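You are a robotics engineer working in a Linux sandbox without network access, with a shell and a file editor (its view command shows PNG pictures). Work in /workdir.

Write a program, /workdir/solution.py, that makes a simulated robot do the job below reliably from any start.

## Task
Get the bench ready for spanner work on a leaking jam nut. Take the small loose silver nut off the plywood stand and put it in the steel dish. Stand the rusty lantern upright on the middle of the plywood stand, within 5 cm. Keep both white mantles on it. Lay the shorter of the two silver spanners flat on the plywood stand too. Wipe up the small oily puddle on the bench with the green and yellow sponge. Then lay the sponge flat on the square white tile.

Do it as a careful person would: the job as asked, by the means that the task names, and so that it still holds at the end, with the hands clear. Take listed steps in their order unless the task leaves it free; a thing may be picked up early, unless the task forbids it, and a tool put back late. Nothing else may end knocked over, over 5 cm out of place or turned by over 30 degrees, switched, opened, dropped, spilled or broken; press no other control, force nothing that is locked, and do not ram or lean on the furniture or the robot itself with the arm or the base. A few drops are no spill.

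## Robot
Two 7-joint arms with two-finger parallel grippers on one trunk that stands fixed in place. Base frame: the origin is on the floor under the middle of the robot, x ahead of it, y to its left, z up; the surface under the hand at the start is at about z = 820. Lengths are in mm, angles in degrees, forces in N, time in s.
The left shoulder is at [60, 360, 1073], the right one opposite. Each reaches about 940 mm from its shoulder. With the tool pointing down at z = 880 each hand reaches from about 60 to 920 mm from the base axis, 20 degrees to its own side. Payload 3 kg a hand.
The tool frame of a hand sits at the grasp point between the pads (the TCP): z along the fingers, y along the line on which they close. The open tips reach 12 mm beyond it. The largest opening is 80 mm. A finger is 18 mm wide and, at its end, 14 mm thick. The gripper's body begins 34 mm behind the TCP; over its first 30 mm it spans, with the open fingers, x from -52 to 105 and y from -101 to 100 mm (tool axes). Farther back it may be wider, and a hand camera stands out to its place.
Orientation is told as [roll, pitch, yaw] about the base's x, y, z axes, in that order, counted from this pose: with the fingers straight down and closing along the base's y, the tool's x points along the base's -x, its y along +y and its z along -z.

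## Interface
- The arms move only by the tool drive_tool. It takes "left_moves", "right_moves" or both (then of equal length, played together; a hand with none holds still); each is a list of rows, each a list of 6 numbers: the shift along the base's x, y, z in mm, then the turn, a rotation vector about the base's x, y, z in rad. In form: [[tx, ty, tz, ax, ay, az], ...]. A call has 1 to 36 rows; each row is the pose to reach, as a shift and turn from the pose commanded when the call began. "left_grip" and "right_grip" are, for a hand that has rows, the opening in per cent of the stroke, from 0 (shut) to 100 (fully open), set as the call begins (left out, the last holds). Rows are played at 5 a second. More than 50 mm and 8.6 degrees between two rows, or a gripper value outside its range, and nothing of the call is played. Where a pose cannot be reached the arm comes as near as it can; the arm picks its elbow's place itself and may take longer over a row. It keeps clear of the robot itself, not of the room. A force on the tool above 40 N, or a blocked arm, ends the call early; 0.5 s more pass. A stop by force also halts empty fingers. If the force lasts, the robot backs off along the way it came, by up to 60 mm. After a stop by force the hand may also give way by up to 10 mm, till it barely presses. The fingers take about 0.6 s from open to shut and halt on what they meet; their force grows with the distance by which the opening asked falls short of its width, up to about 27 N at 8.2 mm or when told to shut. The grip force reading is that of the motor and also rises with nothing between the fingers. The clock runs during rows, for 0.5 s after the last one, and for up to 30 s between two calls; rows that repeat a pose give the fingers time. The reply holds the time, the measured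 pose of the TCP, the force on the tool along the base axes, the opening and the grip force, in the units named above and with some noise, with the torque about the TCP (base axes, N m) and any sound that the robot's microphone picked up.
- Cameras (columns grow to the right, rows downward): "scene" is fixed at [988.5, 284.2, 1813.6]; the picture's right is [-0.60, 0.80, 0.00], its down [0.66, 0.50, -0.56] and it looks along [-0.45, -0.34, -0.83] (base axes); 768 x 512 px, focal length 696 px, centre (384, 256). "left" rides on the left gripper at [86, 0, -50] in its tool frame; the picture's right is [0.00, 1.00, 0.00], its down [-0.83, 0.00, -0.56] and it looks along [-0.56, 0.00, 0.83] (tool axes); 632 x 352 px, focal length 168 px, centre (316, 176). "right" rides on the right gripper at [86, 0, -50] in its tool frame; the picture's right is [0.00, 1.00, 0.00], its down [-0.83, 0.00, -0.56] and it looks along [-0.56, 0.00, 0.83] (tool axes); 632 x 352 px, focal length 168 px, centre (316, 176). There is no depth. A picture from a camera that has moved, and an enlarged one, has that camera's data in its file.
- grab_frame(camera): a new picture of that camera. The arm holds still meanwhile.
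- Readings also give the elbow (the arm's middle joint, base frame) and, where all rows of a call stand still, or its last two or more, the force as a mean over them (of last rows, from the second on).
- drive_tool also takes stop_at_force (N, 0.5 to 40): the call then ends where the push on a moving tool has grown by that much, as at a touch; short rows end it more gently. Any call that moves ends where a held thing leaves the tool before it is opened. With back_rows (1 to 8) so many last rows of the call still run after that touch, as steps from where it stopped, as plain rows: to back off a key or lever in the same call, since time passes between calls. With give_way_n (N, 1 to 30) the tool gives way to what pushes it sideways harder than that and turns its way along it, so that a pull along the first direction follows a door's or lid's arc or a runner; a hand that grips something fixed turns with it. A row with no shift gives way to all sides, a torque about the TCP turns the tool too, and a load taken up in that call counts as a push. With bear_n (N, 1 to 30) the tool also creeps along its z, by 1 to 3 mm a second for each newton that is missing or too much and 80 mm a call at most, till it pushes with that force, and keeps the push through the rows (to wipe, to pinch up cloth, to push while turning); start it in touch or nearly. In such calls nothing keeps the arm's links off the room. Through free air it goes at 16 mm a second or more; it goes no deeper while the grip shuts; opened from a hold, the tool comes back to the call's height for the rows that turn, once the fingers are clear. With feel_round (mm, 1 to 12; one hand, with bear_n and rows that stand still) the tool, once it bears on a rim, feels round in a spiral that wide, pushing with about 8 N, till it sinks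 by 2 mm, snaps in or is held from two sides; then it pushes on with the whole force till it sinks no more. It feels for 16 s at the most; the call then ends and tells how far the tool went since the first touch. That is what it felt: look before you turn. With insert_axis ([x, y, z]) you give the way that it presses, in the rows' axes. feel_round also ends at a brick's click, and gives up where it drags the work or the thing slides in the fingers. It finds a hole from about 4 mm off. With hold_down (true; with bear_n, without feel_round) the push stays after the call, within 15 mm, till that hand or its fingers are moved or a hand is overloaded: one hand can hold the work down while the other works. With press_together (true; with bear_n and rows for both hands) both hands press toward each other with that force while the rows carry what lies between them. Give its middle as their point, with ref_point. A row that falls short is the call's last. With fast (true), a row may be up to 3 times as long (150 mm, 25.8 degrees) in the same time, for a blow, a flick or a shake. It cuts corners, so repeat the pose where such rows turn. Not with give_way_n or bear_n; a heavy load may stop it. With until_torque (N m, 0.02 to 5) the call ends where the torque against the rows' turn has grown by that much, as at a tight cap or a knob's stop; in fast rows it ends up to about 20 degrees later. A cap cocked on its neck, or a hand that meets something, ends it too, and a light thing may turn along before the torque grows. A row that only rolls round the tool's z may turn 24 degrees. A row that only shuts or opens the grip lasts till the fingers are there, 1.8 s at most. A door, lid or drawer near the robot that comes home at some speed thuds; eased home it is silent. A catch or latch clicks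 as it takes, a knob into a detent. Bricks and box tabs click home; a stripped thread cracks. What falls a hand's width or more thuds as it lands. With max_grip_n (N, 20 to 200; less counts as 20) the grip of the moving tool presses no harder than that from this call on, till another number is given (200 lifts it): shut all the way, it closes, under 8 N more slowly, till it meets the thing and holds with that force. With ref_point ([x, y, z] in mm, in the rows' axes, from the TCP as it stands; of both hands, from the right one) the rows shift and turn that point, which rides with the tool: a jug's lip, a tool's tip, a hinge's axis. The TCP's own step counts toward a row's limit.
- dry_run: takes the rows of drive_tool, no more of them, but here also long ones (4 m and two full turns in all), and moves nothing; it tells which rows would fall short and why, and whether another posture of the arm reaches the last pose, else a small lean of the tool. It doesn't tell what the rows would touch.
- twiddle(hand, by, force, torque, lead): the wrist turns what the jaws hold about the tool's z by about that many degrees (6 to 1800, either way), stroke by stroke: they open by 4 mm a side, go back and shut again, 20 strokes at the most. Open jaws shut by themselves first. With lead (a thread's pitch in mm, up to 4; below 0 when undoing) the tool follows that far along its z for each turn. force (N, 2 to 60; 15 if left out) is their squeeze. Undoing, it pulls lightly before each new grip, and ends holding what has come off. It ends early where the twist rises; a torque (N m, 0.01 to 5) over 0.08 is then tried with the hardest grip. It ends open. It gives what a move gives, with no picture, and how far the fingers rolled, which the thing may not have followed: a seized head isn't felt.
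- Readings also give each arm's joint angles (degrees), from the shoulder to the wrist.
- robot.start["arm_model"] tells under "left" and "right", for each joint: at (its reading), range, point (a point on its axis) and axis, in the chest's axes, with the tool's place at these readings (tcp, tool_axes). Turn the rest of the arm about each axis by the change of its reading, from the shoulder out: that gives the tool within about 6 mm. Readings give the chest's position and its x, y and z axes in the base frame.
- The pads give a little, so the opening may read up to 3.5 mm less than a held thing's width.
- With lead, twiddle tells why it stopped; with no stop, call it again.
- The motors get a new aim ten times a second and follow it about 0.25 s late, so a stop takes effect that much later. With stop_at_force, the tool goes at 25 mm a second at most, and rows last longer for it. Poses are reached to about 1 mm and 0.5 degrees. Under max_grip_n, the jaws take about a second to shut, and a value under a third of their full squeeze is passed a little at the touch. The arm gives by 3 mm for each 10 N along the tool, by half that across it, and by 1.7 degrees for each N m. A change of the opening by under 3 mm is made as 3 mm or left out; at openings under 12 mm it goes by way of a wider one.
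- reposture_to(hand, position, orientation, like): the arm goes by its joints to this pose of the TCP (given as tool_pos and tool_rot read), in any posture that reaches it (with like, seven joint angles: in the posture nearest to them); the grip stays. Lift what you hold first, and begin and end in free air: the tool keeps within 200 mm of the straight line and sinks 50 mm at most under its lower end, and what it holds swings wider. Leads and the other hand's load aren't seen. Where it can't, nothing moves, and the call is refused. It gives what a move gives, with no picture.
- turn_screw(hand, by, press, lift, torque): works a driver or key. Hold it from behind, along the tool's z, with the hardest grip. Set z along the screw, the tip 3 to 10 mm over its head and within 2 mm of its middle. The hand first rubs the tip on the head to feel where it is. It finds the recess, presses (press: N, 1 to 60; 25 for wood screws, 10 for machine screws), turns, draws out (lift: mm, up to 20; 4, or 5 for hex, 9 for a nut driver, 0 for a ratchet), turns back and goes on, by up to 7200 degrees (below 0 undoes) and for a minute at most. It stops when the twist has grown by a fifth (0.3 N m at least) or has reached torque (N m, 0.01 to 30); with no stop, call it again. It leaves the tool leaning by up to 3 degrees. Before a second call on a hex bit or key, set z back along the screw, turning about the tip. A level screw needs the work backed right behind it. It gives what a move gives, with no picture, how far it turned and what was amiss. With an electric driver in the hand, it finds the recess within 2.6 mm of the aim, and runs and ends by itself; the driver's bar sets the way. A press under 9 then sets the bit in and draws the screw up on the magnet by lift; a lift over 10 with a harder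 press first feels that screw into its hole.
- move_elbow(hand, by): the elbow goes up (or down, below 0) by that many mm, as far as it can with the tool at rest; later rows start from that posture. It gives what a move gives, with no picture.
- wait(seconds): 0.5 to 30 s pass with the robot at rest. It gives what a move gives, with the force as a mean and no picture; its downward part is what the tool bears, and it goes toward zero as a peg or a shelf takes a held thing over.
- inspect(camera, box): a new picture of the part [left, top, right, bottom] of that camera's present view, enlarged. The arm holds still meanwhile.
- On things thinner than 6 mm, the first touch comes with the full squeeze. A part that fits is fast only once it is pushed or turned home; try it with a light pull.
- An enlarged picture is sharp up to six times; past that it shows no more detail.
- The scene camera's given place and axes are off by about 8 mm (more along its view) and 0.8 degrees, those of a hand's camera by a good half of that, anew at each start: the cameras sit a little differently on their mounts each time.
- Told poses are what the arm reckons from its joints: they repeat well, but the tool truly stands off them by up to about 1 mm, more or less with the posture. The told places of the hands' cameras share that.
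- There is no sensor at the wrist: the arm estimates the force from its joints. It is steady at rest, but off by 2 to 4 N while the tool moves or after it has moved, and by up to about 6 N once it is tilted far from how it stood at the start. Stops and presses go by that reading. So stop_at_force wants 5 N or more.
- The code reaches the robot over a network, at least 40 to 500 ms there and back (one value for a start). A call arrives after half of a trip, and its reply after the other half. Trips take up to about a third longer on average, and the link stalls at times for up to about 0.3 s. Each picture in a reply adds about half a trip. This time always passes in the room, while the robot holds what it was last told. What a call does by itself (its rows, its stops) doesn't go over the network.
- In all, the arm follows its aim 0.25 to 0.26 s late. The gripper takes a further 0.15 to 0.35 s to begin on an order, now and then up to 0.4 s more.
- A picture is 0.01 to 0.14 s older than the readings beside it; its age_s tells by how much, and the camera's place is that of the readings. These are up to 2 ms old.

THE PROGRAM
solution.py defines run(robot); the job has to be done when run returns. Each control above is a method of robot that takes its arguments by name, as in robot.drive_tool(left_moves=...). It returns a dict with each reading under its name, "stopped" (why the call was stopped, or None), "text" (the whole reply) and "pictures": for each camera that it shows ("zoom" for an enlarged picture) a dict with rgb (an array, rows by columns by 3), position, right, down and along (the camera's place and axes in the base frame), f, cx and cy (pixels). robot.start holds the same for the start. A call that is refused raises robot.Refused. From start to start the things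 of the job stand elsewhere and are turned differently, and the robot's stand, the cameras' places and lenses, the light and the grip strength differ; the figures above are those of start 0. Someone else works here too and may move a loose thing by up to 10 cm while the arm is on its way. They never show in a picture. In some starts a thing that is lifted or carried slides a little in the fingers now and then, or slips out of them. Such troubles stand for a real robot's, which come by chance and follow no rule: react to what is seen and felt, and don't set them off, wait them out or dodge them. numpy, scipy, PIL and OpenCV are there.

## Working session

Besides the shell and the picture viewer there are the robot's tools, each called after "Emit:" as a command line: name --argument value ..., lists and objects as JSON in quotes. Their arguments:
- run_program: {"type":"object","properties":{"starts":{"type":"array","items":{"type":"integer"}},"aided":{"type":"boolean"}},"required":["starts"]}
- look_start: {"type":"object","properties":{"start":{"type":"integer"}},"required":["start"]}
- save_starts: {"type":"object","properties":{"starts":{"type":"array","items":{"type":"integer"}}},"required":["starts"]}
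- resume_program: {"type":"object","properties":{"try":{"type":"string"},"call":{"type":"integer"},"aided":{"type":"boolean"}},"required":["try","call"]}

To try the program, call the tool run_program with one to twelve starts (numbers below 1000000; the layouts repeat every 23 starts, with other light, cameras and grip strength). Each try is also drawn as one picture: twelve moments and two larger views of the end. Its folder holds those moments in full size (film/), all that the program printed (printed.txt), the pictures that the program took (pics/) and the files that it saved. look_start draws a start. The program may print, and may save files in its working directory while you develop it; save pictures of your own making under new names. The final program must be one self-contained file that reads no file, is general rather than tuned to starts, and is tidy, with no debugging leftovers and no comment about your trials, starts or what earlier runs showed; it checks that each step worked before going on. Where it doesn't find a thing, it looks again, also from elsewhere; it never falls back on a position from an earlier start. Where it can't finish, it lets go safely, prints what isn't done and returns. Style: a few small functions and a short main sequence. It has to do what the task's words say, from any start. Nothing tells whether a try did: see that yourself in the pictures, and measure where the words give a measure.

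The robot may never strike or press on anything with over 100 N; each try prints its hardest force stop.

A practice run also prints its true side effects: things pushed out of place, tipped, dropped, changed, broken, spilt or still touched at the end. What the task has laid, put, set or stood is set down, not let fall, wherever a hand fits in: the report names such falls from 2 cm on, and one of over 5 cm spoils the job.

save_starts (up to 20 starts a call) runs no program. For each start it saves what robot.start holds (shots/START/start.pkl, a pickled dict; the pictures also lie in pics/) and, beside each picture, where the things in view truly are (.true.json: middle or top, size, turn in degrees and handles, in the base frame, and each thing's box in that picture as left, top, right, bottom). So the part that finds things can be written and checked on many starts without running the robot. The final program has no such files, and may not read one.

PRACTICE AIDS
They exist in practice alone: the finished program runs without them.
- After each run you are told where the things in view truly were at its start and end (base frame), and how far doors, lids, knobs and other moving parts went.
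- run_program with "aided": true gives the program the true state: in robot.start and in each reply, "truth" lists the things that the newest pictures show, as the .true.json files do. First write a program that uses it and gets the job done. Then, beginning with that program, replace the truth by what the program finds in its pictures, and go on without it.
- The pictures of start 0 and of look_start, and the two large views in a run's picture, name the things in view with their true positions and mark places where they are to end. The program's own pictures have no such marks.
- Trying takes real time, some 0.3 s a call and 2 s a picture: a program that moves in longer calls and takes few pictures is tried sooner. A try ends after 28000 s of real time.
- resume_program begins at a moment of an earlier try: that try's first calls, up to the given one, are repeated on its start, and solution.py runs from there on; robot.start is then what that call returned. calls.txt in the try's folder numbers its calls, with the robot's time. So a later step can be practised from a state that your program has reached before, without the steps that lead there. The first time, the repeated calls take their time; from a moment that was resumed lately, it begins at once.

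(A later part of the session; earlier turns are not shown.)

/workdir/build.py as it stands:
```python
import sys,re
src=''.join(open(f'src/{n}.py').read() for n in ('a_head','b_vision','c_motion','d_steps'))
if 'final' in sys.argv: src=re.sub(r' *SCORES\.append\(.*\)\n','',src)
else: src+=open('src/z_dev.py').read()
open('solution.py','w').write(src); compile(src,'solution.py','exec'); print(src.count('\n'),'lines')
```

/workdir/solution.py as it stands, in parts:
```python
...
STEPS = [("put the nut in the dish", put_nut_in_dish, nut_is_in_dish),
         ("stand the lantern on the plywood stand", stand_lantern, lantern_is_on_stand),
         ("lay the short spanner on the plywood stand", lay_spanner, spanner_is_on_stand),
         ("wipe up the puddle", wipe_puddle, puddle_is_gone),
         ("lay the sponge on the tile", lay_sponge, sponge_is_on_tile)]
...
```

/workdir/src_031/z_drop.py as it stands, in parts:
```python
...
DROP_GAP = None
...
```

View /workdir/v.png

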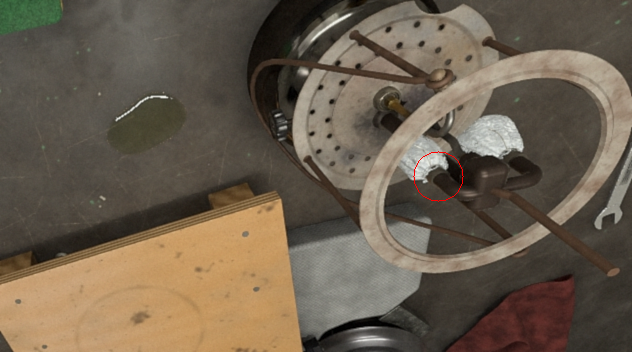

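Emit:
run_program --starts '[319,318,315,321]' --aided true

```text
start 319: the program ran to its end; ended at 273 s after 144 calls; force stops 0; side effects: none; picture: runs/032_start319/film.png
truly, at the start (base frame, mm): hood nut middle [765.0, 133.0, 890.0], turned 91.0 degrees; steel parts dish middle [447.0, -267.0, 841.0], turned 168.0 degrees; pressure lantern middle [490.0, 250.0, 987.0], turned -90.0 degrees; plywood work stand top [750.0, 31.0, 885.0], turned -84.0 degrees; five-sixteenths spanner middle [467.0, -129.0, 822.0], turned 4.0 degrees; sponge middle [422.0, -40.0, 836.0]; glue drip tile middle [850.0, -238.0, 823.0], turned 104.0 degrees; right mantle holder middle [501.0, 229.0, 1047.0], turned to 0.0 degrees (shut 0.0, open 8.0); lantern mantle middle [501.0, 231.0, 1023.0], turned -90.0 degrees; left mantle holder middle [501.0, 272.0, 1047.0], turned to 0.0 degrees (shut 0.0, open 8.0); looped generator tube middle [480.0, 246.0, 1004.0], turned -90.0 degrees; lantern mantle middle [501.0, 274.0, 1024.0], turned -90.0 degrees; generator jam nut middle [492.0, 244.0, 958.0], turned to 0.0 degrees (shut 0.0, open 1440.0); lantern bail middle [520.0, 208.0, 938.0], turned to -0.0 degrees (shut 0.0, open 160.0); fuel valve wheel middle [504.0, 174.0, 924.0], turned to 0.0 degrees (shut 0.0, open 180.0); filler cap middle [413.0, 247.0, 903.0], turned -90.0 degrees
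truly, at the end (base frame, mm): hood nut middle [448.0, -268.0, 839.0], turned 63.0 degrees; steel parts dish middle [447.0, -267.0, 841.0], turned 168.0 degrees; pressure lantern middle [756.0, 49.0, 1052.0], turned -89.0 degrees; plywood work stand top [750.0, 31.0, 885.0], turned -84.0 degrees; five-sixteenths spanner middle [715.0, -93.0, 887.0], turned 36.0 degrees; sponge middle [853.0, -241.0, 842.0]; glue drip tile middle [850.0, -238.0, 823.0], turned 104.0 degrees
truly, parts that move: right mantle holder turns from 0 (shut) to 8 (open) degrees: 0 at the start, 0 to 0 on the way, 0 at the end; left mantle holder turns from 0 (shut) to 8 (open) degrees: 0 at the start, 0 to 0 on the way, 0 at the end; generator jam nut turns from 0 (shut) to 1440 (open) degrees: 0 at the start, 0 to 0 on the way, 0 at the end; lantern bail turns from 0 (shut) to 160 (open) degrees: -0 at the start, -0 to -0 on the way, -0 at the end; fuel valve wheel turns from 0 (shut) to 180 (open) degrees: 0 at the start, 0 to 0 on the way, 0 at the end; cable tie tail turns from 0 (shut) to -80 (open) degrees: -0 at the start, -0 to -0 on the way, -0 at the end; glue gun trigger turns from 0 (shut) to 16 (open) degrees: -0 at the start, -0 to -0 on the way, -0 at the end; stove case handle turns from 0 (shut) to 90 (open) degrees: -0 at the start, -0 to -0 on the way, -0 at the end
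Setback: stopped in row 5 (left hand): the held thing left the tool; the commanded pose is now the measured one
Setback: stopped in row 9 (left hand): the held thing left the tool; the commanded pose is now the measured one
The job is done.

start 318: the program ran to its end; ended at 277 s after 145 calls; force stops 0; side effects: none; picture: runs/032_start318/film.png
truly, at the start (base frame, mm): hood nut middle [770.0, 218.0, 890.0], turned -90.0 degrees; steel parts dish middle [401.0, -295.0, 841.0], turned -74.0 degrees; pressure lantern middle [490.0, 300.0, 987.0], turned -90.0 degrees; plywood work stand top [750.0, 81.0, 885.0], turned -84.0 degrees; five-sixteenths spanner middle [379.0, -40.0, 822.0], turned -10.0 degrees; sponge middle [535.0, -6.0, 836.0]; glue drip tile middle [818.0, -209.0, 823.0], turned 45.0 degrees; right mantle holder middle [501.0, 279.0, 1047.0], turned to 0.0 degrees (shut 0.0, open 8.0); lantern mantle middle [501.0, 281.0, 1023.0], turned -90.0 degrees; lantern mantle middle [501.0, 324.0, 1024.0], turned -90.0 degrees; looped generator tube middle [480.0, 296.0, 1004.0], turned -90.0 degrees; generator jam nut middle [492.0, 293.0, 958.0], turned to 0.0 degrees (shut 0.0, open 1440.0); lantern bail middle [520.0, 258.0, 938.0], turned to -0.0 degrees (shut 0.0, open 160.0); fuel valve wheel middle [504.0, 224.0, 924.0], turned to 0.0 degrees (shut 0.0, open 180.0); filler cap middle [413.0, 297.0, 903.0], turned -90.0 degrees; hard foam pad middle [780.0, 322.0, 840.0], turned -90.0 degrees
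truly, at the end (base frame, mm): hood nut middle [403.0, -291.0, 839.0], turned -117.0 degrees; steel parts dish middle [401.0, -295.0, 841.0], turned -74.0 degrees; pressure lantern middle [751.0, 108.0, 1052.0], turned -90.0 degrees; plywood work stand top [750.0, 81.0, 885.0], turned -84.0 degrees; five-sixteenths spanner middle [714.0, -33.0, 887.0], turned 36.0 degrees; sponge middle [819.0, -208.0, 842.0]; glue drip tile middle [818.0, -209.0, 823.0], turned 45.0 degrees
truly, parts that move: right mantle holder turns from 0 (shut) to 8 (open) degrees: 0 at the start, 0 to 0 on the way, 0 at the end; generator jam nut turns from 0 (shut) to 1440 (open) degrees: 0 at the start, 0 to 0 on the way, 0 at the end; lantern bail turns from 0 (shut) to 160 (open) degrees: -0 at the start, -0 to -0 on the way, -0 at the end; fuel valve wheel turns from 0 (shut) to 180 (open) degrees: 0 at the start, 0 to 0 on the way, 0 at the end; cable tie tail turns from 0 (shut) to -80 (open) degrees: -0 at the start, -0 to -0 on the way, -0 at the end; glue gun trigger turns from 0 (shut) to 16 (open) degrees: -0 at the start, -0 to -0 on the way, -0 at the end; stove case handle turns from 0 (shut) to 90 (open) degrees: -0 at the start, -0 to -0 on the way, -0 at the end; pump plunger slides from 0 (shut) to 90 (open) mm: 0 at the start, 0 to 0 on the way, 0 at the end
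Setback: the lantern has slid in the fingers
The job is done.

start 315: the program ran to its end; ended at 255 s after 132 calls; force stops 0; side effects: none; picture: runs/032_start315/film.png
truly, at the start (base frame, mm): hood nut middle [820.0, 165.0, 890.0], turned -46.0 degrees; steel parts dish middle [535.0, -362.0, 841.0], turned -2.0 degrees; pressure lantern middle [540.0, 300.0, 987.0], turned -90.0 degrees; plywood work stand top [800.0, 81.0, 885.0], turned -84.0 degrees; five-sixteenths spanner middle [444.0, -31.0, 822.0], turned 64.0 degrees; sponge middle [443.0, 130.0, 836.0]; glue drip tile middle [882.0, -267.0, 823.0], turned -110.0 degrees; right mantle holder middle [551.0, 279.0, 1047.0], turned to 0.0 degrees (shut 0.0, open 8.0); lantern mantle middle [551.0, 281.0, 1023.0], turned -90.0 degrees; lantern mantle middle [551.0, 324.0, 1024.0], turned -90.0 degrees; looped generator tube middle [530.0, 296.0, 1004.0], turned -90.0 degrees; lantern bail middle [570.0, 258.0, 938.0], turned to -0.0 degrees (shut 0.0, open 160.0); fuel valve wheel middle [554.0, 224.0, 924.0], turned to 0.0 degrees (shut 0.0, open 180.0); filler cap middle [463.0, 297.0, 903.0], turned -90.0 degrees
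truly, at the end (base frame, mm): hood nut middle [535.0, -362.0, 839.0], turned -69.0 degrees; steel parts dish middle [535.0, -362.0, 841.0], turned -2.0 degrees; pressure lantern middle [798.0, 101.0, 1052.0], turned -89.0 degrees; plywood work stand top [800.0, 81.0, 885.0], turned -84.0 degrees; five-sixteenths spanner middle [760.0, -38.0, 887.0], turned 36.0 degrees; sponge middle [885.0, -268.0, 842.0]; glue drip tile middle [882.0, -267.0, 823.0], turned -110.0 degrees
truly, parts that move: right mantle holder turns from 0 (shut) to 8 (open) degrees: 0 at the start, 0 to 0 on the way, 0 at the end; lantern bail turns from 0 (shut) to 160 (open) degrees: -0 at the start, -0 to -0 on the way, -0 at the end; fuel valve wheel turns from 0 (shut) to 180 (open) degrees: 0 at the start, 0 to 0 on the way, 0 at the end; generator jam nut turns from 0 (shut) to 1440 (open) degrees: 0 at the start, 0 to 0 on the way, 0 at the end; cable tie tail turns from 0 (shut) to -80 (open) degrees: -0 at the start, -0 to -0 on the way, -0 at the end; glue gun trigger turns from 0 (shut) to 16 (open) degrees: -0 at the start, -0 to -0 on the way, -0 at the end; stove case handle turns from 0 (shut) to 90 (open) degrees: -0 at the start, -0 to -0 on the way, -0 at the end; pump plunger slides from 0 (shut) to 90 (open) mm: 0 at the start, 0 to 0 on the way, 0 at the end
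Setback: stopped in row 6 (left hand): the held thing left the tool; the commanded pose is now the measured one
The job is done.

start 321: the program ran to its end; ended at 319 s after 164 calls; force stops 0; side effects: none; picture: runs/032_start321/film.png
truly, at the start (base frame, mm): hood nut middle [787.0, 53.0, 890.0], turned -164.0 degrees; steel parts dish middle [435.0, -440.0, 841.0], turned 109.0 degrees; pressure lantern middle [440.0, 200.0, 987.0], turned -90.0 degrees; plywood work stand top [700.0, -19.0, 885.0], turned -84.0 degrees; five-sixteenths spanner middle [448.0, -107.0, 822.0], turned -180.0 degrees; sponge middle [311.0, -24.0, 836.0]; glue drip tile middle [745.0, -307.0, 823.0], turned -99.0 degrees; right mantle holder middle [451.0, 179.0, 1047.0], turned to 0.0 degrees (shut 0.0, open 8.0); left mantle holder middle [451.0, 222.0, 1047.0], turned to 0.0 degrees (shut 0.0, open 8.0); lantern mantle middle [451.0, 181.0, 1023.0], turned -90.0 degrees; lantern mantle middle [451.0, 224.0, 1024.0], turned -90.0 degrees; looped generator tube middle [430.0, 196.0, 1004.0], turned -90.0 degrees; lantern bail middle [470.0, 158.0, 938.0], turned to -0.0 degrees (shut 0.0, open 160.0); fuel valve wheel middle [454.0, 124.0, 924.0], turned to 0.0 degrees (shut 0.0, open 180.0); filler cap middle [363.0, 197.0, 903.0], turned -90.0 degrees
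truly, at the end (base frame, mm): hood nut middle [436.0, -440.0, 839.0], turned 134.0 degrees; steel parts dish middle [435.0, -440.0, 841.0], turned 109.0 degrees; pressure lantern middle [696.0, 7.0, 1052.0], turned -90.0 degrees; plywood work stand top [700.0, -19.0, 885.0], turned -84.0 degrees; five-sixteenths spanner middle [658.0, -135.0, 887.0], turned -144.0 degrees; sponge middle [742.0, -306.0, 842.0]; glue drip tile middle [745.0, -307.0, 823.0], turned -99.0 degrees
truly, parts that move: right mantle holder turns from 0 (shut) to 8 (open) degrees: 0 at the start, 0 to 0 on the way, 0 at the end; left mantle holder turns from 0 (shut) to 8 (open) degrees: 0 at the start, 0 to 0 on the way, 0 at the end; lantern bail turns from 0 (shut) to 160 (open) degrees: -0 at the start, -0 to -0 on the way, -0 at the end; fuel valve wheel turns from 0 (shut) to 180 (open) degrees: 0 at the start, 0 to 0 on the way, 0 at the end; cable tie tail turns from 0 (shut) to -80 (open) degrees: -0 at the start, -0 to -0 on the way, -0 at the end; glue gun trigger turns from 0 (shut) to 16 (open) degrees: -0 at the start, -0 to -0 on the way, -0 at the end; stove case handle turns from 0 (shut) to 90 (open) degrees: -0 at the start, -0 to -0 on the way, -0 at the end; pump plunger slides from 0 (shut) to 90 (open) mm: 0 at the start, 0 to 0 on the way, 0 at the end
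Setback: the fingers missed the nut
Setback: stopped in row 8 (left hand): the held thing left the tool; the commanded pose is now the measured one
Setback: the lantern has slid in the fingers
The job is done.
```

```bash
cd /workdir && for s in 319 315 321; do echo == $s; grep -n -B6 -A8 "left the tool" runs/032_start$s/log.txt | grep -v "SETBACK" | cut -c1-190; done
```

```text
== 319
27-  26.7 l n1 {'left_grip': 50.0} [763.9 132.8 1037.8 -17.8 -0.3] op 40.0 gf 0.0 F [0.8 -1.9 0.5] el [289.1 167.1 1202.9]  
28-  28.6 l n7  [764.3 133.6 938.4 -17.8 -0.1] op 40.0 gf 0.0 F [0.1 -1.2 1.9] el [286.0 144.9 1171.2]  
29-  33.9 l n22 {'stop_at_force': 6} [763.6 133.3 897.3 -18.3 -0.1] op 40.0 gf 0.1 F [1.4 -0.9 1.3] el [287.9 142.1 1157.0] stopped in row 22 (left hand): the force on the tool changed by as
30-  34.7 l n1  [763.6 133.3 898.7 -18.3 -0.1] op 40.0 gf 0.1 F [1.4 -0.6 0.9] el [288.1 141.9 1158.0]  
31-  35.8 l n1 {'left_grip': 0.0} [763.6 133.3 898.7 -18.3 -0.1] op 15.7 gf 28.0 F [1.4 -0.5 0.9] el [288.1 141.9 1158.0]  
32-  36.8 l n2  [763.7 133.3 913.1 -18.3 0.0] op 15.7 gf 28.3 F [1.2 -1.1 -1.3] el [287.0 143.9 1164.9]  
33:  38.4 l n6  [720.0 16.6 925.5 -27.2 0.2] op 0.0 gf 21.7 F [1.1 -0.5 0.6] el [252.0 113.9 1169.1] stopped in row 5 (left hand): the held thing left the tool; the commanded pose is now the
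35-  39.6 l n1 {'left_grip': 50.0} [720.0 16.8 925.5 -27.2 0.1] op 40.0 gf 0.2 F [1.1 -0.5 0.4] el [252.0 113.9 1169.1]  
36-  41.5 l n7  [719.9 17.2 1036.3 -27.2 0.2] op 40.0 gf 0.1 F [1.0 -3.0 -0.9] el [255.8 136.0 1206.9]  
37-  44.4   choose 3 [453.0 -274.0 848.0 12.3 0.0] room 38
38-  47.1 l n9  [600.6 140.2 1208.8 -18.6 6.1] op 40.0 gf 0.1 F [-0.3 -1.3 0.3] el [134.9 329.0 1389.0]  
39-  50.5 l n14  [330.3 420.0 1300.3 -10.1 12.0] op 40.0 gf 0.1 F [1.6 -1.1 -1.3] el [-152.0 415.9 1314.9]  
40-  53.5 r n12  [452.8 -273.6 988.7 11.9 -0.1] op 79.9 gf 0.2 F [0.1 -1.1 1.1] el [37.9 -359.9 1399.1]  
41-  53.5   look 6 right [453.0 -274.0 850.0] 110
42-  53.5    see_dish [448.9 -268.1 820.0] yaw 0.0 [] [0.8] 0.2s
--
87-  98.8   choose 1 [497.6 250.9 1112.3 -25.7 45.0] room 178
88- 100.3 l n1 {'left_grip': 75.0} [407.7 292.3 1211.7 -25.6 44.9] op 59.9 gf 0.0 F [0.2 -0.8 -1.3] el [-165.9 467.8 1283.0]  
89- 102.3 l n7  [462.1 267.5 1150.3 -25.5 45.1] op 59.9 gf 0.0 F [1.0 0.0 0.7] el [-92.2 456.0 1346.0]  
90- 102.3   look 15 left [499.6 249.9 1063.0] 100
91- 104.3 l n6  [498.0 250.6 1113.2 -26.1 45.0] op 59.9 gf 0.1 F [0.6 -1.5 -1.3] el [-26.0 444.0 1377.0]  
92- 105.7 l n1 {'left_grip': 0.0} [498.0 251.0 1113.2 -26.1 45.0] op 4.6 gf 28.2 F [0.6 -0.5 -1.3] el [-26.0 444.0 1377.0]  
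93: 107.8 l n13  [496.9 250.3 1193.3 -25.6 45.2] op 0.0 gf 21.8 F [1.1 -0.7 -0.9] el [-60.8 444.9 1364.0] stopped in row 9 (left hand): the held thing left the tool; the commanded pose is no
95- 109.0 l n1 {'left_grip': 75.0} [497.0 250.3 1193.4 -25.6 45.3] op 60.2 gf 0.1 F [0.8 -0.1 -1.0] el [-60.8 444.9 1364.0]  
96- 110.9 l n7  [426.9 283.6 1270.5 -25.6 45.2] op 60.2 gf 0.1 F [1.4 -0.9 -2.8] el [-143.1 464.1 1306.1]  
97- 110.9   choose 1 [497.6 250.9 1112.3 -25.7 45.0] room 178
98- 112.2 l n3  [408.6 294.2 1211.3 -25.6 45.3] op 60.2 gf 0.0 F [0.3 -1.1 -0.7] el [-165.9 468.2 1282.1]  
99- 112.2   look 16 left [499.6 249.9 1063.0] 100
100- 112.2    see_lantern [498.2 251.1 820.0] yaw 0.0 [] [0.67] 0.1s
101- 112.2   choose 1 [496.3 252.0 1112.3 -25.7 45.0] room 178
102- 112.2    lantern_is_on_stand False [0.67] 3.6s
== 315
26-  25.0 l n1 {'left_grip': 50.0} [795.4 167.8 1036.0 -14.1 9.9] op 40.1 gf 0.1 F [0.8 0.2 -2.7] el [282.9 182.1 1232.9]  
27-  26.9 l n7  [813.2 166.3 937.0 -14.5 10.0] op 40.1 gf 0.0 F [-1.0 0.5 -0.4] el [305.0 176.0 1187.0]  
28-  31.7 l n21 {'stop_at_force': 6} [819.4 163.9 898.6 -14.6 10.0] op 40.1 gf 0.1 F [-0.6 0.5 -0.3] el [315.1 179.1 1168.0] stopped in row 21 (left hand): the force on the tool changed by a
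29-  32.5 l n1  [819.4 163.7 899.7 -14.5 10.1] op 40.1 gf 0.1 F [-0.6 -0.1 -1.1] el [314.0 178.0 1168.1]  
30-  33.6 l n1 {'left_grip': 0.0} [819.4 163.8 899.8 -14.5 10.1] op 17.0 gf 39.2 F [-0.7 0.2 -1.0] el [314.0 178.0 1168.1]  
31-  34.6 l n2  [817.1 165.1 912.9 -14.6 9.9] op 17.0 gf 38.5 F [0.2 -0.9 -2.0] el [312.0 179.9 1177.0]  
32:  36.3 l n6  [750.3 33.5 930.5 -25.1 10.2] op 0.0 gf 30.6 F [1.0 0.2 -0.8] el [255.3 131.9 1203.1] stopped in row 6 (left hand): the held thing left the tool; the commanded pose is now th
34-  37.7 l n1 {'left_grip': 50.0} [750.3 33.5 930.5 -25.1 10.2] op 40.1 gf 0.1 F [1.0 0.0 -1.0] el [255.2 132.9 1203.0]  
35-  39.6 l n7  [732.4 41.4 1038.8 -25.1 10.2] op 40.1 gf 0.1 F [0.5 0.9 -1.1] el [229.2 147.0 1254.1]  
36-  42.4   choose 3 [532.0 -362.0 848.0 -0.2 0.0] room 38
37-  44.9 l n9  [599.6 140.2 1209.5 -17.6 11.0] op 40.1 gf 0.2 F [1.1 0.5 0.2] el [118.1 333.1 1393.0]  
38-  48.3 l n14  [330.5 419.8 1299.9 -9.9 12.0] op 40.1 gf 0.1 F [0.8 -0.8 -1.3] el [-153.1 389.1 1318.9]  
39-  51.3 r n12  [532.0 -362.1 988.4 0.0 -0.1] op 79.9 gf 0.1 F [-3.0 -0.1 0.7] el [107.1 -361.1 1396.1]  
40-  51.3   look 6 right [532.0 -362.0 850.0] 110
41-  51.3    see_dish [534.8 -362.3 820.0] yaw 0.0 [] [0.75] 0.2s
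== 321
89- 112.7   choose 1 [450.5 201.5 1112.3 -30.6 45.0] room 178
90- 114.2 l n1 {'left_grip': 75.0} [363.5 252.2 1211.8 -30.7 44.9] op 59.7 gf 0.1 F [1.9 2.6 2.2] el [-175.2 510.0 1243.1]  
91- 116.2 l n7  [417.0 221.1 1150.8 -30.3 45.2] op 59.7 gf 0.1 F [0.3 2.5 2.3] el [-113.0 484.0 1320.1]  
92- 116.2   look 14 left [452.3 200.4 1063.0] 100
93- 118.3 l n6  [450.0 201.3 1112.3 -30.8 45.1] op 59.7 gf 0.0 F [0.3 1.3 2.8] el [-51.1 460.0 1362.9]  
94- 120.0 l n1 {'left_grip': 0.0} [449.7 201.3 1112.2 -30.7 45.1] op 4.6 gf 23.3 F [-0.7 0.6 2.5] el [-51.9 460.1 1362.9]  
95: 122.0 l n13  [450.6 201.7 1184.9 -30.8 45.0] op 0.0 gf 18.1 F [0.9 1.2 -0.7] el [-78.1 472.0 1347.0] stopped in row 8 (left hand): the held thing left the tool; the commanded pose is now
97- 123.4 l n1 {'left_grip': 75.0} [450.9 201.7 1184.6 -30.8 45.0] op 60.3 gf 0.0 F [0.9 1.2 -0.5] el [-76.8 472.1 1347.0]  
98- 125.3 l n7  [383.7 242.1 1263.1 -30.8 45.0] op 60.3 gf 0.2 F [0.3 3.1 0.6] el [-150.9 503.1 1277.0]  
99- 125.3   choose 1 [450.5 201.5 1112.3 -30.6 45.0] room 178
100- 126.3 l n2  [365.3 251.6 1211.0 -30.8 45.1] op 60.3 gf 0.0 F [0.9 0.8 1.9] el [-175.0 507.9 1245.0]  
101- 126.3   look 15 left [452.3 200.4 1063.0] 100
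102- 126.3    see_lantern [451.2 204.0 820.0] yaw 0.0 [] [0.71] 0.2s
103- 126.3   choose 1 [449.4 205.1 1112.3 -30.6 45.0] room 178
104- 127.4 l n1  [364.3 254.9 1211.4 -30.3 45.2] op 60.3 gf 0.1 F [0.5 -1.5 0.7] el [-178.1 506.0 1242.0]  
```

```bash
cd /workdir && cat t22.py; python t22.py | tail -50; grep -n -B12 -A3 "missed the nut" runs/032_start321/log.txt | cut -c1-170
```

```text
import glob,re,numpy as np
n=0; full=0
for f in sorted(glob.glob('runs/*/log.txt')):
    src=open(f.replace('log.txt','solution.py')).read() if glob.glob(f.replace('log.txt','solution.py')) else ''
    if 'dropped on purpose' in src: continue
    full+=1; t0=None; ev=[]
    for l in open(f):
        m=re.match(r'\s*([\d.]+) ([rl]) n(\d+) (\{.*?\})? *\[([^\]]*)\] op ([\d.]+)',l)
        if not m: continue
        t=float(m[1]); p=np.array(m[5].split(),float)[:3]; op=float(m[6])
        if m[4] and 'grip' in m[4] and m[3]=='1': t0,p0,op0=t,p,op
        k=re.search(r'row (\d+).*left the tool',l)
        if k and t0:
            what='nut' if 12<op0<22 else 'spanner' if 6<op0<12 else 'lantern' if op0<6 else 'sponge'
            ev.append('%s row %s/%s d%.0f z%.0f'%(what,k[1],m[3],np.linalg.norm((p-p0)[:2]),p[2]))
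    if ev: print(f[5:-8],'|',' | '.join(ev))
print(full,'runs')
008_start112 | nut row 7/7 d1 z957 | sponge row 1/1 d0 z843
008_start117 | nut row 5/7 d0 z944 | spanner row 6/9 d99 z946
009_start205 | lantern row 28/33 d304 z1216
017_start205 | nut row 7/7 d0 z959
018_start209 | nut row 21/21 d465 z988
018_start210 | nut row 9/20 d167 z970
018_start211 | sponge row 1/1 d0 z842
018_start218 | sponge row 1/1 d0 z843
018_start219 | nut row 6/22 d61 z963 | nut row 6/7 d1 z957 | spanner row 5/7 d89 z961 | spanner row 15/23 d207 z905
021_start14 | nut row 19/20 d266 z930
021_start9 | nut row 18/18 d249 z931 | nut row 11/11 d0 z930 | nut row 6/11 d1 z888
023_start300 | nut row 5/22 d31 z931 | nut row 4/4 d0 z930 | lantern row 9/13 d1 z1191
023_start302 | sponge row 4/13 d168 z840 | sponge row 5/12 d210 z838 | sponge row 5/13 d215 z839 | sponge row 6/13 d173 z840
023_start306 | nut row 10/10 d447 z888
023_start308 | spanner row 8/17 d94 z930
023_start310 | sponge row 1/1 d0 z842 | sponge row 1/1 d0 z842 | sponge row 1/1 d0 z843 | sponge row 1/1 d0 z843
029_start301 | nut row 21/24 d307 z930
029_start310 | sponge row 1/1 d0 z843 | sponge row 9/15 d134 z840 | sponge row 2/8 d133 z840
031_start313 | sponge row 1/1 d0 z843
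031_start314 | spanner row 6/17 d62 z931
031_start315 | spanner row 10/11 d0 z923
031_start316 | sponge row 1/1 d0 z843 | sponge row 3/10 d1 z856
031_start318 | nut row 20/23 d297 z913 | spanner row 6/11 d0 z876 | sponge row 1/1 d0 z843
031_start320 | nut row 32/32 d447 z913 | lantern row 9/13 d1 z1196 | sponge row 10/10 d1 z930
031_start321 | nut row 25/36 d372 z913
031_start322 | sponge row 1/1 d0 z842
032_start315 | nut row 6/6 d147 z930
032_start318 | sponge row 1/1 d0 z843
032_start319 | nut row 5/6 d125 z926 | lantern row 9/13 d1 z1193
032_start321 | lantern row 8/13 d1 z1185
72 runs
13-   9.0   look 3 right [698.0 -17.0 890.0] 210
14-   9.0    see_nut [786.2 55.1 885.0] yaw 0.0 [] [0.56] 0.2s
15-   9.0   choose 21 [786.2 55.1 898.0 29.8 20.0] room 11
16-  14.4 r n18  [744.4 30.9 1029.0 29.8 19.9] op 80.0 gf 0.0 F [-1.6 -0.8 1.4] el [299.0 -269.1 1276.0]  
17-  14.4   look 4 right [786.2 55.1 890.0] 60
18-  14.4    see_nut [788.0 53.1 885.0] yaw 0.0 [] [0.59] 0.1s
19-  14.4   choose 21 [788.0 53.1 898.0 29.6 20.0] room 11
20-  16.0 r n1 {'right_grip': 50.0} [744.7 30.6 1029.5 29.7 19.9] op 40.0 gf 0.1 F [-1.8 -0.8 0.9] el [299.0 -269.1 1276.0]  
21-  18.0 r n7  [775.9 46.6 936.0 29.8 19.9] op 40.0 gf 0.1 F [-1.5 -1.5 1.0] el [334.0 -246.0 1210.1]  
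22-  22.5 r n22 {'stop_at_force': 6} [787.9 53.3 900.1 29.3 19.9] op 40.0 gf 0.0 F [-2.4 -0.9 2.6] el [343.9 -236.0 1175.1] stopped in row 20 (right hand): the force on t
23-  23.2 r n1  [788.2 53.2 900.8 29.2 19.9] op 40.0 gf 0.1 F [-2.1 -1.1 1.0] el [344.1 -235.9 1175.9]  
24-  24.4 r n1 {'right_grip': 0.0} [788.2 53.2 900.8 29.2 19.9] op 0.0 gf 18.4 F [-2.1 -1.1 1.0] el [344.1 -235.9 1175.9]  
25:  24.4 SETBACK the fingers missed the nut
26-  25.6 r n1 {'right_grip': 50.0} [788.2 53.1 900.7 29.2 19.9] op 40.0 gf 0.0 F [-2.1 -1.1 1.1] el [344.1 -235.9 1175.9]  
27-  27.5 r n7  [754.9 33.9 1005.1 29.2 19.9] op 40.0 gf 0.0 F [-1.1 0.0 -1.3] el [309.0 -261.9 1260.0]  
28-  27.5   choose 3 [436.0 -439.0 848.0 -11.9 0.0] room 38
```

```bash
cd /workdir && python build.py && cat src/z_drop.py >> solution.py && cat >> solution.py <<'E'
DROPS = {"nut": 3}; DROP_AT = (0.3, 0.8); DROP_GAP = (-25, 15)
STEPS[:] = STEPS[:1]
E
```

```text
1000 lines
```

Emit:
run_program --starts '[301,503,321,500,509,510]' --aided true

```text
start 301: the program ran to its end; ended at 150 s after 75 calls; force stops 0; side effects: sponge was laid on the spill, not wiped over it; picture: runs/033_start301/film.png
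truly, at the start (base frame, mm): hood nut middle [747.0, 121.0, 890.0], turned -119.0 degrees; steel parts dish middle [443.0, -231.0, 841.0], turned 72.0 degrees; pressure lantern middle [440.0, 300.0, 987.0], turned -90.0 degrees; plywood work stand top [700.0, 81.0, 885.0], turned -84.0 degrees; five-sixteenths spanner middle [479.0, -15.0, 822.0], turned 88.0 degrees; sponge middle [324.0, -36.0, 836.0]; glue drip tile middle [801.0, -250.0, 823.0], turned 163.0 degrees; right mantle holder middle [451.0, 279.0, 1047.0], turned to 0.0 degrees (shut 0.0, open 8.0); left mantle holder middle [451.0, 322.0, 1047.0], turned to 0.0 degrees (shut 0.0, open 8.0); lantern mantle middle [451.0, 281.0, 1023.0], turned -90.0 degrees; lantern mantle middle [451.0, 324.0, 1024.0], turned -90.0 degrees; looped generator tube middle [430.0, 296.0, 1004.0], turned -90.0 degrees; lantern bail middle [470.0, 258.0, 938.0], turned to -0.0 degrees (shut 0.0, open 160.0); fuel valve wheel middle [454.0, 224.0, 924.0], turned to 0.0 degrees (shut 0.0, open 180.0); long gas lighter middle [636.0, -333.0, 829.0], turned -90.0 degrees; lighter trigger middle [624.0, -309.0, 829.0], slid to -0.0 (shut 0.0, open 9.0)
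truly, at the end (base frame, mm): hood nut middle [446.0, -230.0, 839.0], turned -111.0 degrees; steel parts dish middle [443.0, -231.0, 841.0], turned 72.0 degrees; pressure lantern middle [440.0, 300.0, 987.0], turned -90.0 degrees; plywood work stand top [700.0, 81.0, 885.0], turned -84.0 degrees; five-sixteenths spanner middle [479.0, -15.0, 822.0], turned 88.0 degrees; sponge middle [324.0, -36.0, 836.0]; glue drip tile middle [801.0, -250.0, 823.0], turned 163.0 degrees; left mantle holder middle [451.0, 322.0, 1047.0], turned to 0.0 degrees (shut 0.0, open 8.0); right mantle holder middle [451.0, 279.0, 1047.0], turned to 0.0 degrees (shut 0.0, open 8.0); lantern mantle middle [451.0, 324.0, 1024.0], turned -90.0 degrees; lantern mantle middle [451.0, 281.0, 1023.0], turned -90.0 degrees; looped generator tube middle [430.0, 296.0, 1004.0], turned -90.0 degrees; filler cap middle [363.0, 297.0, 903.0], turned -90.0 degrees; lantern bail middle [470.0, 258.0, 938.0], turned to -0.0 degrees (shut 0.0, open 160.0); fuel valve wheel middle [454.0, 224.0, 924.0], turned to 0.0 degrees (shut 0.0, open 180.0)
truly, parts that move: right mantle holder turns from 0 (shut) to 8 (open) degrees: 0 at the start, 0 to 0 on the way, 0 at the end; left mantle holder turns from 0 (shut) to 8 (open) degrees: 0 at the start, 0 to 0 on the way, 0 at the end; lantern bail turns from 0 (shut) to 160 (open) degrees: -0 at the start, -0 to -0 on the way, -0 at the end; fuel valve wheel turns from 0 (shut) to 180 (open) degrees: 0 at the start, 0 to 0 on the way, 0 at the end; lighter trigger slides from 0 (shut) to 9 (open) mm: -0 at the start, -0 to -0 on the way, -0 at the end; cable tie tail turns from 0 (shut) to -80 (open) degrees: -0 at the start, -0 to -0 on the way, -0 at the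 end; glue gun trigger turns from 0 (shut) to 16 (open) degrees: -0 at the start, -0 to -0 on the way, -0 at the end; stove case handle turns from 0 (shut) to 90 (open) degrees: -0 at the start, -0 to -0 on the way, -0 at the end
Setback: row 1 steps farther than a row can; nothing moved
Setback: dropped on purpose
Setback: dropped on purpose
The job is done.

start 503: the program ran to its end; ended at 250 s after 125 calls; force stops 0; side effects: sponge was laid on the spill, not wiped over it; picture: runs/033_start503/film.png
truly, at the start (base frame, mm): hood nut middle [765.0, 133.0, 890.0], turned 91.0 degrees; steel parts dish middle [447.0, -267.0, 841.0], turned 168.0 degrees; pressure lantern middle [490.0, 250.0, 987.0], turned -90.0 degrees; plywood work stand top [750.0, 31.0, 885.0], turned -84.0 degrees; five-sixteenths spanner middle [467.0, -129.0, 822.0], turned 4.0 degrees; sponge middle [422.0, -40.0, 836.0]; glue drip tile middle [850.0, -238.0, 823.0], turned 104.0 degrees; left mantle holder middle [501.0, 272.0, 1047.0], turned to 0.0 degrees (shut 0.0, open 8.0); lantern mantle middle [501.0, 231.0, 1023.0], turned -90.0 degrees; lantern mantle middle [501.0, 274.0, 1024.0], turned -90.0 degrees; looped generator tube middle [480.0, 246.0, 1004.0], turned -90.0 degrees; generator jam nut middle [492.0, 244.0, 958.0], turned to 0.0 degrees (shut 0.0, open 1440.0); lantern bail middle [520.0, 208.0, 938.0], turned to -0.0 degrees (shut 0.0, open 160.0); fuel valve wheel middle [504.0, 174.0, 924.0], turned to 0.0 degrees (shut 0.0, open 180.0); filler cap middle [413.0, 247.0, 903.0], turned -90.0 degrees; hard foam pad middle [780.0, 272.0, 840.0], turned -90.0 degrees
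truly, at the end (base frame, mm): hood nut middle [450.0, -267.0, 839.0], turned 124.0 degrees; steel parts dish middle [447.0, -267.0, 841.0], turned 168.0 degrees; pressure lantern middle [490.0, 250.0, 987.0], turned -90.0 degrees; plywood work stand top [750.0, 31.0, 885.0], turned -84.0 degrees; five-sixteenths spanner middle [467.0, -129.0, 822.0], turned 4.0 degrees; sponge middle [422.0, -40.0, 836.0]; glue drip tile middle [850.0, -238.0, 823.0], turned 104.0 degrees; left mantle holder middle [501.0, 272.0, 1047.0], turned to 0.0 degrees (shut 0.0, open 8.0); lantern mantle middle [501.0, 274.0, 1024.0], turned -90.0 degrees; looped generator tube middle [480.0, 246.0, 1004.0], turned -90.0 degrees; lantern mantle middle [501.0, 231.0, 1023.0], turned -90.0 degrees; filler cap middle [413.0, 247.0, 903.0], turned -90.0 degrees
truly, parts that move: left mantle holder turns from 0 (shut) to 8 (open) degrees: 0 at the start, 0 to 0 on the way, 0 at the end; generator jam nut turns from 0 (shut) to 1440 (open) degrees: 0 at the start, 0 to 0 on the way, 0 at the end; lantern bail turns from 0 (shut) to 160 (open) degrees: -0 at the start, -0 to -0 on the way, -0 at the end; fuel valve wheel turns from 0 (shut) to 180 (open) degrees: 0 at the start, 0 to 0 on the way, 0 at the end; right mantle holder turns from 0 (shut) to 8 (open) degrees: 0 at the start, 0 to 0 on the way, 0 at the end; cable tie tail turns from 0 (shut) to -80 (open) degrees: -0 at the start, -0 to -0 on the way, -0 at the end; glue gun trigger turns from 0 (shut) to 16 (open) degrees: -0 at the start, -0 to -0 on the way, -0 at the end; stove case handle turns from 0 (shut) to 90 (open) degrees: -0 at the start, -0 to -0 on the way, -0 at the end
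Setback: dropped on purpose
Setback: dropped on purpose
Setback: dropped on purpose
The job is done.

start 321: the program ran to its end; ended at 360 s after 393 calls; force stops 0; side effects: hood nut was dropped, not set down; sponge was laid on the spill, not wiped over it; hood nut was let fall 7 cm into its place; picture: runs/033_start321/film.png
truly, at the start (base frame, mm): hood nut middle [787.0, 53.0, 890.0], turned -164.0 degrees; steel parts dish middle [435.0, -440.0, 841.0], turned 109.0 degrees; pressure lantern middle [440.0, 200.0, 987.0], turned -90.0 degrees; plywood work stand top [700.0, -19.0, 885.0], turned -84.0 degrees; five-sixteenths spanner middle [448.0, -107.0, 822.0], turned -180.0 degrees; sponge middle [311.0, -24.0, 836.0]; glue drip tile middle [745.0, -307.0, 823.0], turned -99.0 degrees; right mantle holder middle [451.0, 179.0, 1047.0], turned to 0.0 degrees (shut 0.0, open 8.0); left mantle holder middle [451.0, 222.0, 1047.0], turned to 0.0 degrees (shut 0.0, open 8.0); lantern mantle middle [451.0, 181.0, 1023.0], turned -90.0 degrees; lantern mantle middle [451.0, 224.0, 1024.0], turned -90.0 degrees; looped generator tube middle [430.0, 196.0, 1004.0], turned -90.0 degrees; lantern bail middle [470.0, 158.0, 938.0], turned to -0.0 degrees (shut 0.0, open 160.0); fuel valve wheel middle [454.0, 124.0, 924.0], turned to 0.0 degrees (shut 0.0, open 180.0); filler cap middle [363.0, 197.0, 903.0], turned -90.0 degrees
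truly, at the end (base frame, mm): hood nut middle [599.0, -322.0, 828.0], turned -74.0 degrees; steel parts dish middle [435.0, -440.0, 841.0], turned 109.0 degrees; pressure lantern middle [440.0, 200.0, 987.0], turned -90.0 degrees; plywood work stand top [700.0, -19.0, 885.0], turned -84.0 degrees; five-sixteenths spanner middle [448.0, -107.0, 822.0], turned -180.0 degrees; sponge middle [311.0, -24.0, 836.0]; glue drip tile middle [745.0, -307.0, 823.0], turned -99.0 degrees; left mantle holder middle [451.0, 222.0, 1047.0], turned to 0.0 degrees (shut 0.0, open 8.0); lantern mantle middle [451.0, 224.0, 1024.0], turned -90.0 degrees; right mantle holder middle [451.0, 179.0, 1047.0], turned to 0.0 degrees (shut 0.0, open 8.0); looped generator tube middle [430.0, 196.0, 1004.0], turned -90.0 degrees; lantern mantle middle [451.0, 181.0, 1023.0], turned -90.0 degrees
truly, parts that move: right mantle holder turns from 0 (shut) to 8 (open) degrees: 0 at the start, 0 to 0 on the way, 0 at the end; left mantle holder turns from 0 (shut) to 8 (open) degrees: 0 at the start, 0 to 0 on the way, 0 at the end; lantern bail turns from 0 (shut) to 160 (open) degrees: -0 at the start, -0 to -0 on the way, -0 at the end; fuel valve wheel turns from 0 (shut) to 180 (open) degrees: 0 at the start, 0 to 0 on the way, 0 at the end; cable tie tail turns from 0 (shut) to -80 (open) degrees: -0 at the start, -0 to -0 on the way, -0 at the end; glue gun trigger turns from 0 (shut) to 16 (open) degrees: -0 at the start, -0 to -0 on the way, -0 at the end; stove case handle turns from 0 (shut) to 90 (open) degrees: -0 at the start, -0 to -0 on the way, -0 at the end; pump plunger slides from 0 (shut) to 90 (open) mm: 0 at the start, 0 to 0 on the way, 0 at the end
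Setback: dropped on purpose
Setback: dropped on purpose
Setback: the nut can't be made out from close by
Setback: no pose in reach leaves the hand room
Setback: the nut can't be made out from close by
Setback: no pose in reach leaves the hand room
Setback: no pose in reach leaves the hand room
Setback: no pose in reach leaves the hand room
Not done: put the nut in the dish

start 500: the program ran to its end; ended at 148 s after 86 calls; force stops 0; side effects: sponge was laid on the spill, not wiped over it; picture: runs/033_start500/film.png
truly, at the start (base frame, mm): hood nut middle [814.0, 42.0, 890.0], turned 27.0 degrees; steel parts dish middle [454.0, -491.0, 841.0], turned 7.0 degrees; pressure lantern middle [440.0, 200.0, 987.0], turned -90.0 degrees; plywood work stand top [700.0, -19.0, 885.0], turned -84.0 degrees; five-sixteenths spanner middle [372.0, -167.0, 822.0], turned 3.0 degrees; sponge middle [323.0, -43.0, 836.0]; glue drip tile middle [718.0, -389.0, 823.0], turned 98.0 degrees; right mantle holder middle [451.0, 179.0, 1047.0], turned to 0.0 degrees (shut 0.0, open 8.0); lantern mantle middle [451.0, 181.0, 1023.0], turned -90.0 degrees; lantern mantle middle [451.0, 224.0, 1024.0], turned -90.0 degrees; looped generator tube middle [430.0, 196.0, 1004.0], turned -90.0 degrees; lantern bail middle [470.0, 158.0, 938.0], turned to -0.0 degrees (shut 0.0, open 160.0); fuel valve wheel middle [454.0, 124.0, 924.0], turned to 0.0 degrees (shut 0.0, open 180.0); pump plunger middle [580.0, -400.0, 830.0], slid to 0.0 (shut 0.0, open 90.0); lighter trigger middle [624.0, -409.0, 829.0], slid to -0.0 (shut 0.0, open 9.0); filler cap middle [363.0, 197.0, 903.0], turned -90.0 degrees
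truly, at the end (base frame, mm): hood nut middle [454.0, -491.0, 839.0], turned -28.0 degrees; steel parts dish middle [454.0, -491.0, 841.0], turned 7.0 degrees; pressure lantern middle [440.0, 200.0, 987.0], turned -90.0 degrees; plywood work stand top [700.0, -19.0, 885.0], turned -84.0 degrees; five-sixteenths spanner middle [372.0, -167.0, 822.0], turned 3.0 degrees; sponge middle [323.0, -43.0, 836.0]; glue drip tile middle [718.0, -389.0, 823.0], turned 98.0 degrees; lantern mantle middle [451.0, 224.0, 1024.0], turned -90.0 degrees; right mantle holder middle [451.0, 179.0, 1047.0], turned to 0.0 degrees (shut 0.0, open 8.0); looped generator tube middle [430.0, 196.0, 1004.0], turned -90.0 degrees; lantern mantle middle [451.0, 181.0, 1023.0], turned -90.0 degrees
truly, parts that move: right mantle holder turns from 0 (shut) to 8 (open) degrees: 0 at the start, 0 to 0 on the way, 0 at the end; lantern bail turns from 0 (shut) to 160 (open) degrees: -0 at the start, -0 to -0 on the way, -0 at the end; fuel valve wheel turns from 0 (shut) to 180 (open) degrees: 0 at the start, 0 to 0 on the way, 0 at the end; pump plunger slides from 0 (shut) to 90 (open) mm: 0 at the start, 0 to 0 on the way, 0 at the end; lighter trigger slides from 0 (shut) to 9 (open) mm: -0 at the start, -0 to -0 on the way, -0 at the end; cable tie tail turns from 0 (shut) to -80 (open) degrees: -0 at the start, -0 to -0 on the way, -0 at the end; glue gun trigger turns from 0 (shut) to 16 (open) degrees: -0 at the start, -0 to -0 on the way, -0 at the end; stove case handle turns from 0 (shut) to 90 (open) degrees: -0 at the start, -0 to -0 on the way, -0 at the end
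Setback: row 1 steps farther than a row can; nothing moved
Setback: dropped on purpose
Setback: dropped on purpose
Setback: the fingers missed the nut
The job is done.

start 509: the program ran to its end; ended at 215 s after 132 calls; force stops 1, the hardest at 40 N; side effects: sponge was laid on the spill, not wiped over it; hood nut was let fall 3 cm into its place; picture: runs/033_start509/film.png
truly, at the start (base frame, mm): hood nut middle [710.0, 41.0, 890.0], turned 155.0 degrees; steel parts dish middle [471.0, -313.0, 841.0], turned -162.0 degrees; pressure lantern middle [490.0, 250.0, 987.0], turned -90.0 degrees; plywood work stand top [750.0, 31.0, 885.0], turned -84.0 degrees; five-sixteenths spanner middle [464.0, -144.0, 822.0], turned -55.0 degrees; sponge middle [363.0, -28.0, 836.0]; glue drip tile middle [785.0, -284.0, 823.0], turned 86.0 degrees; right mantle holder middle [501.0, 229.0, 1047.0], turned to 0.0 degrees (shut 0.0, open 8.0); left mantle holder middle [501.0, 272.0, 1047.0], turned to 0.0 degrees (shut 0.0, open 8.0); lantern mantle middle [501.0, 231.0, 1023.0], turned -90.0 degrees; lantern mantle middle [501.0, 274.0, 1024.0], turned -90.0 degrees; looped generator tube middle [480.0, 246.0, 1004.0], turned -90.0 degrees; generator jam nut middle [492.0, 243.0, 958.0], turned to 0.0 degrees (shut 0.0, open 1440.0); lantern bail middle [520.0, 208.0, 938.0], turned to -0.0 degrees (shut 0.0, open 160.0); fuel valve wheel middle [504.0, 174.0, 924.0], turned to 0.0 degrees (shut 0.0, open 180.0); filler cap middle [413.0, 247.0, 903.0], turned -90.0 degrees
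truly, at the end (base frame, mm): hood nut middle [445.0, -324.0, 842.0], turned 136.0 degrees; steel parts dish middle [471.0, -313.0, 841.0], turned -162.0 degrees; pressure lantern middle [490.0, 250.0, 987.0], turned -90.0 degrees; plywood work stand top [750.0, 31.0, 885.0], turned -84.0 degrees; five-sixteenths spanner middle [464.0, -144.0, 822.0], turned -55.0 degrees; sponge middle [363.0, -28.0, 836.0]; glue drip tile middle [785.0, -284.0, 823.0], turned 86.0 degrees; left mantle holder middle [501.0, 272.0, 1047.0], turned to 0.0 degrees (shut 0.0, open 8.0); lantern mantle middle [501.0, 274.0, 1024.0], turned -90.0 degrees; right mantle holder middle [501.0, 229.0, 1047.0], turned to 0.0 degrees (shut 0.0, open 8.0); looped generator tube middle [480.0, 246.0, 1004.0], turned -90.0 degrees; lantern mantle middle [501.0, 231.0, 1023.0], turned -90.0 degrees; filler cap middle [413.0, 247.0, 903.0], turned -90.0 degrees
truly, parts that move: right mantle holder turns from 0 (shut) to 8 (open) degrees: 0 at the start, 0 to 0 on the way, 0 at the end; left mantle holder turns from 0 (shut) to 8 (open) degrees: 0 at the start, 0 to 0 on the way, 0 at the end; generator jam nut turns from 0 (shut) to 1440 (open) degrees: 0 at the start, 0 to 0 on the way, 0 at the end; lantern bail turns from 0 (shut) to 160 (open) degrees: -0 at the start, -0 to -0 on the way, -0 at the end; fuel valve wheel turns from 0 (shut) to 180 (open) degrees: 0 at the start, 0 to 0 on the way, 0 at the end; cable tie tail turns from 0 (shut) to -80 (open) degrees: -0 at the start, -0 to -0 on the way, -0 at the end; glue gun trigger turns from 0 (shut) to 16 (open) degrees: -0 at the start, -0 to -0 on the way, -0 at the end; stove case handle turns from 0 (shut) to 90 (open) degrees: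 -0 at the start, -0 to -0 on the way, -0 at the end
Setback: dropped on purpose
Setback: dropped on purpose
Setback: stopped in row 13 (right hand): the held thing left the tool; the commanded pose is now the measured one
Setback: dropped on purpose
Setback: stopped in row 5 (right hand): the held thing left the tool; the commanded pose is now the measured one
Setback: no pose in reach leaves the hand room
Setback: no pose in reach leaves the hand room
Setback: no pose in reach leaves the hand room
Not done: put the nut in the dish

start 510: the program ran to its end; ended at 166 s after 90 calls; force stops 0; side effects: sponge was laid on the spill, not wiped over it; picture: runs/033_start510/film.png
truly, at the start (base frame, mm): hood nut middle [686.0, 81.0, 890.0], turned 18.0 degrees; steel parts dish middle [450.0, -360.0, 841.0], turned 146.0 degrees; pressure lantern middle [490.0, 200.0, 987.0], turned -90.0 degrees; plywood work stand top [750.0, -19.0, 885.0], turned -84.0 degrees; five-sixteenths spanner middle [398.0, -112.0, 822.0], turned 94.0 degrees; sponge middle [400.0, 27.0, 836.0]; glue drip tile middle [823.0, -338.0, 823.0], turned 150.0 degrees; right mantle holder middle [501.0, 179.0, 1047.0], turned to 0.0 degrees (shut 0.0, open 8.0); lantern mantle middle [501.0, 224.0, 1024.0], turned -90.0 degrees; lantern mantle middle [501.0, 181.0, 1023.0], turned -90.0 degrees; looped generator tube middle [480.0, 196.0, 1004.0], turned -90.0 degrees; lantern bail middle [520.0, 158.0, 938.0], turned to -0.0 degrees (shut 0.0, open 160.0); fuel valve wheel middle [504.0, 124.0, 924.0], turned to 0.0 degrees (shut 0.0, open 180.0); filler cap middle [413.0, 197.0, 903.0], turned -90.0 degrees; hard foam pad middle [780.0, 222.0, 840.0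], turned -90.0 degrees
truly, at the end (base frame, mm): hood nut middle [447.0, -358.0, 839.0], turned 20.0 degrees; steel parts dish middle [450.0, -360.0, 841.0], turned 146.0 degrees; pressure lantern middle [490.0, 200.0, 987.0], turned -90.0 degrees; plywood work stand top [750.0, -19.0, 885.0], turned -84.0 degrees; five-sixteenths spanner middle [398.0, -112.0, 822.0], turned 94.0 degrees; sponge middle [400.0, 27.0, 836.0]; glue drip tile middle [823.0, -338.0, 823.0], turned 150.0 degrees; lantern mantle middle [501.0, 224.0, 1024.0], turned -90.0 degrees; looped generator tube middle [480.0, 196.0, 1004.0], turned -90.0 degrees; lantern mantle middle [501.0, 181.0, 1023.0], turned -90.0 degrees
truly, parts that move: right mantle holder turns from 0 (shut) to 8 (open) degrees: 0 at the start, 0 to 0 on the way, 0 at the end; lantern bail turns from 0 (shut) to 160 (open) degrees: -0 at the start, -0 to -0 on the way, -0 at the end; fuel valve wheel turns from 0 (shut) to 180 (open) degrees: 0 at the start, 0 to 0 on the way, 0 at the end; cable tie tail turns from 0 (shut) to -80 (open) degrees: -0 at the start, -0 to -0 on the way, -0 at the end; pump plunger slides from 0 (shut) to 90 (open) mm: 0 at the start, 0 to 0 on the way, 0 at the end; lighter trigger slides from 0 (shut) to 9 (open) mm: -0 at the start, -0 to -0 on the way, -0 at the end
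Setback: dropped on purpose
Setback: dropped on purpose
Setback: dropped on purpose
Setback: the fingers missed the nut
The job is done.
```

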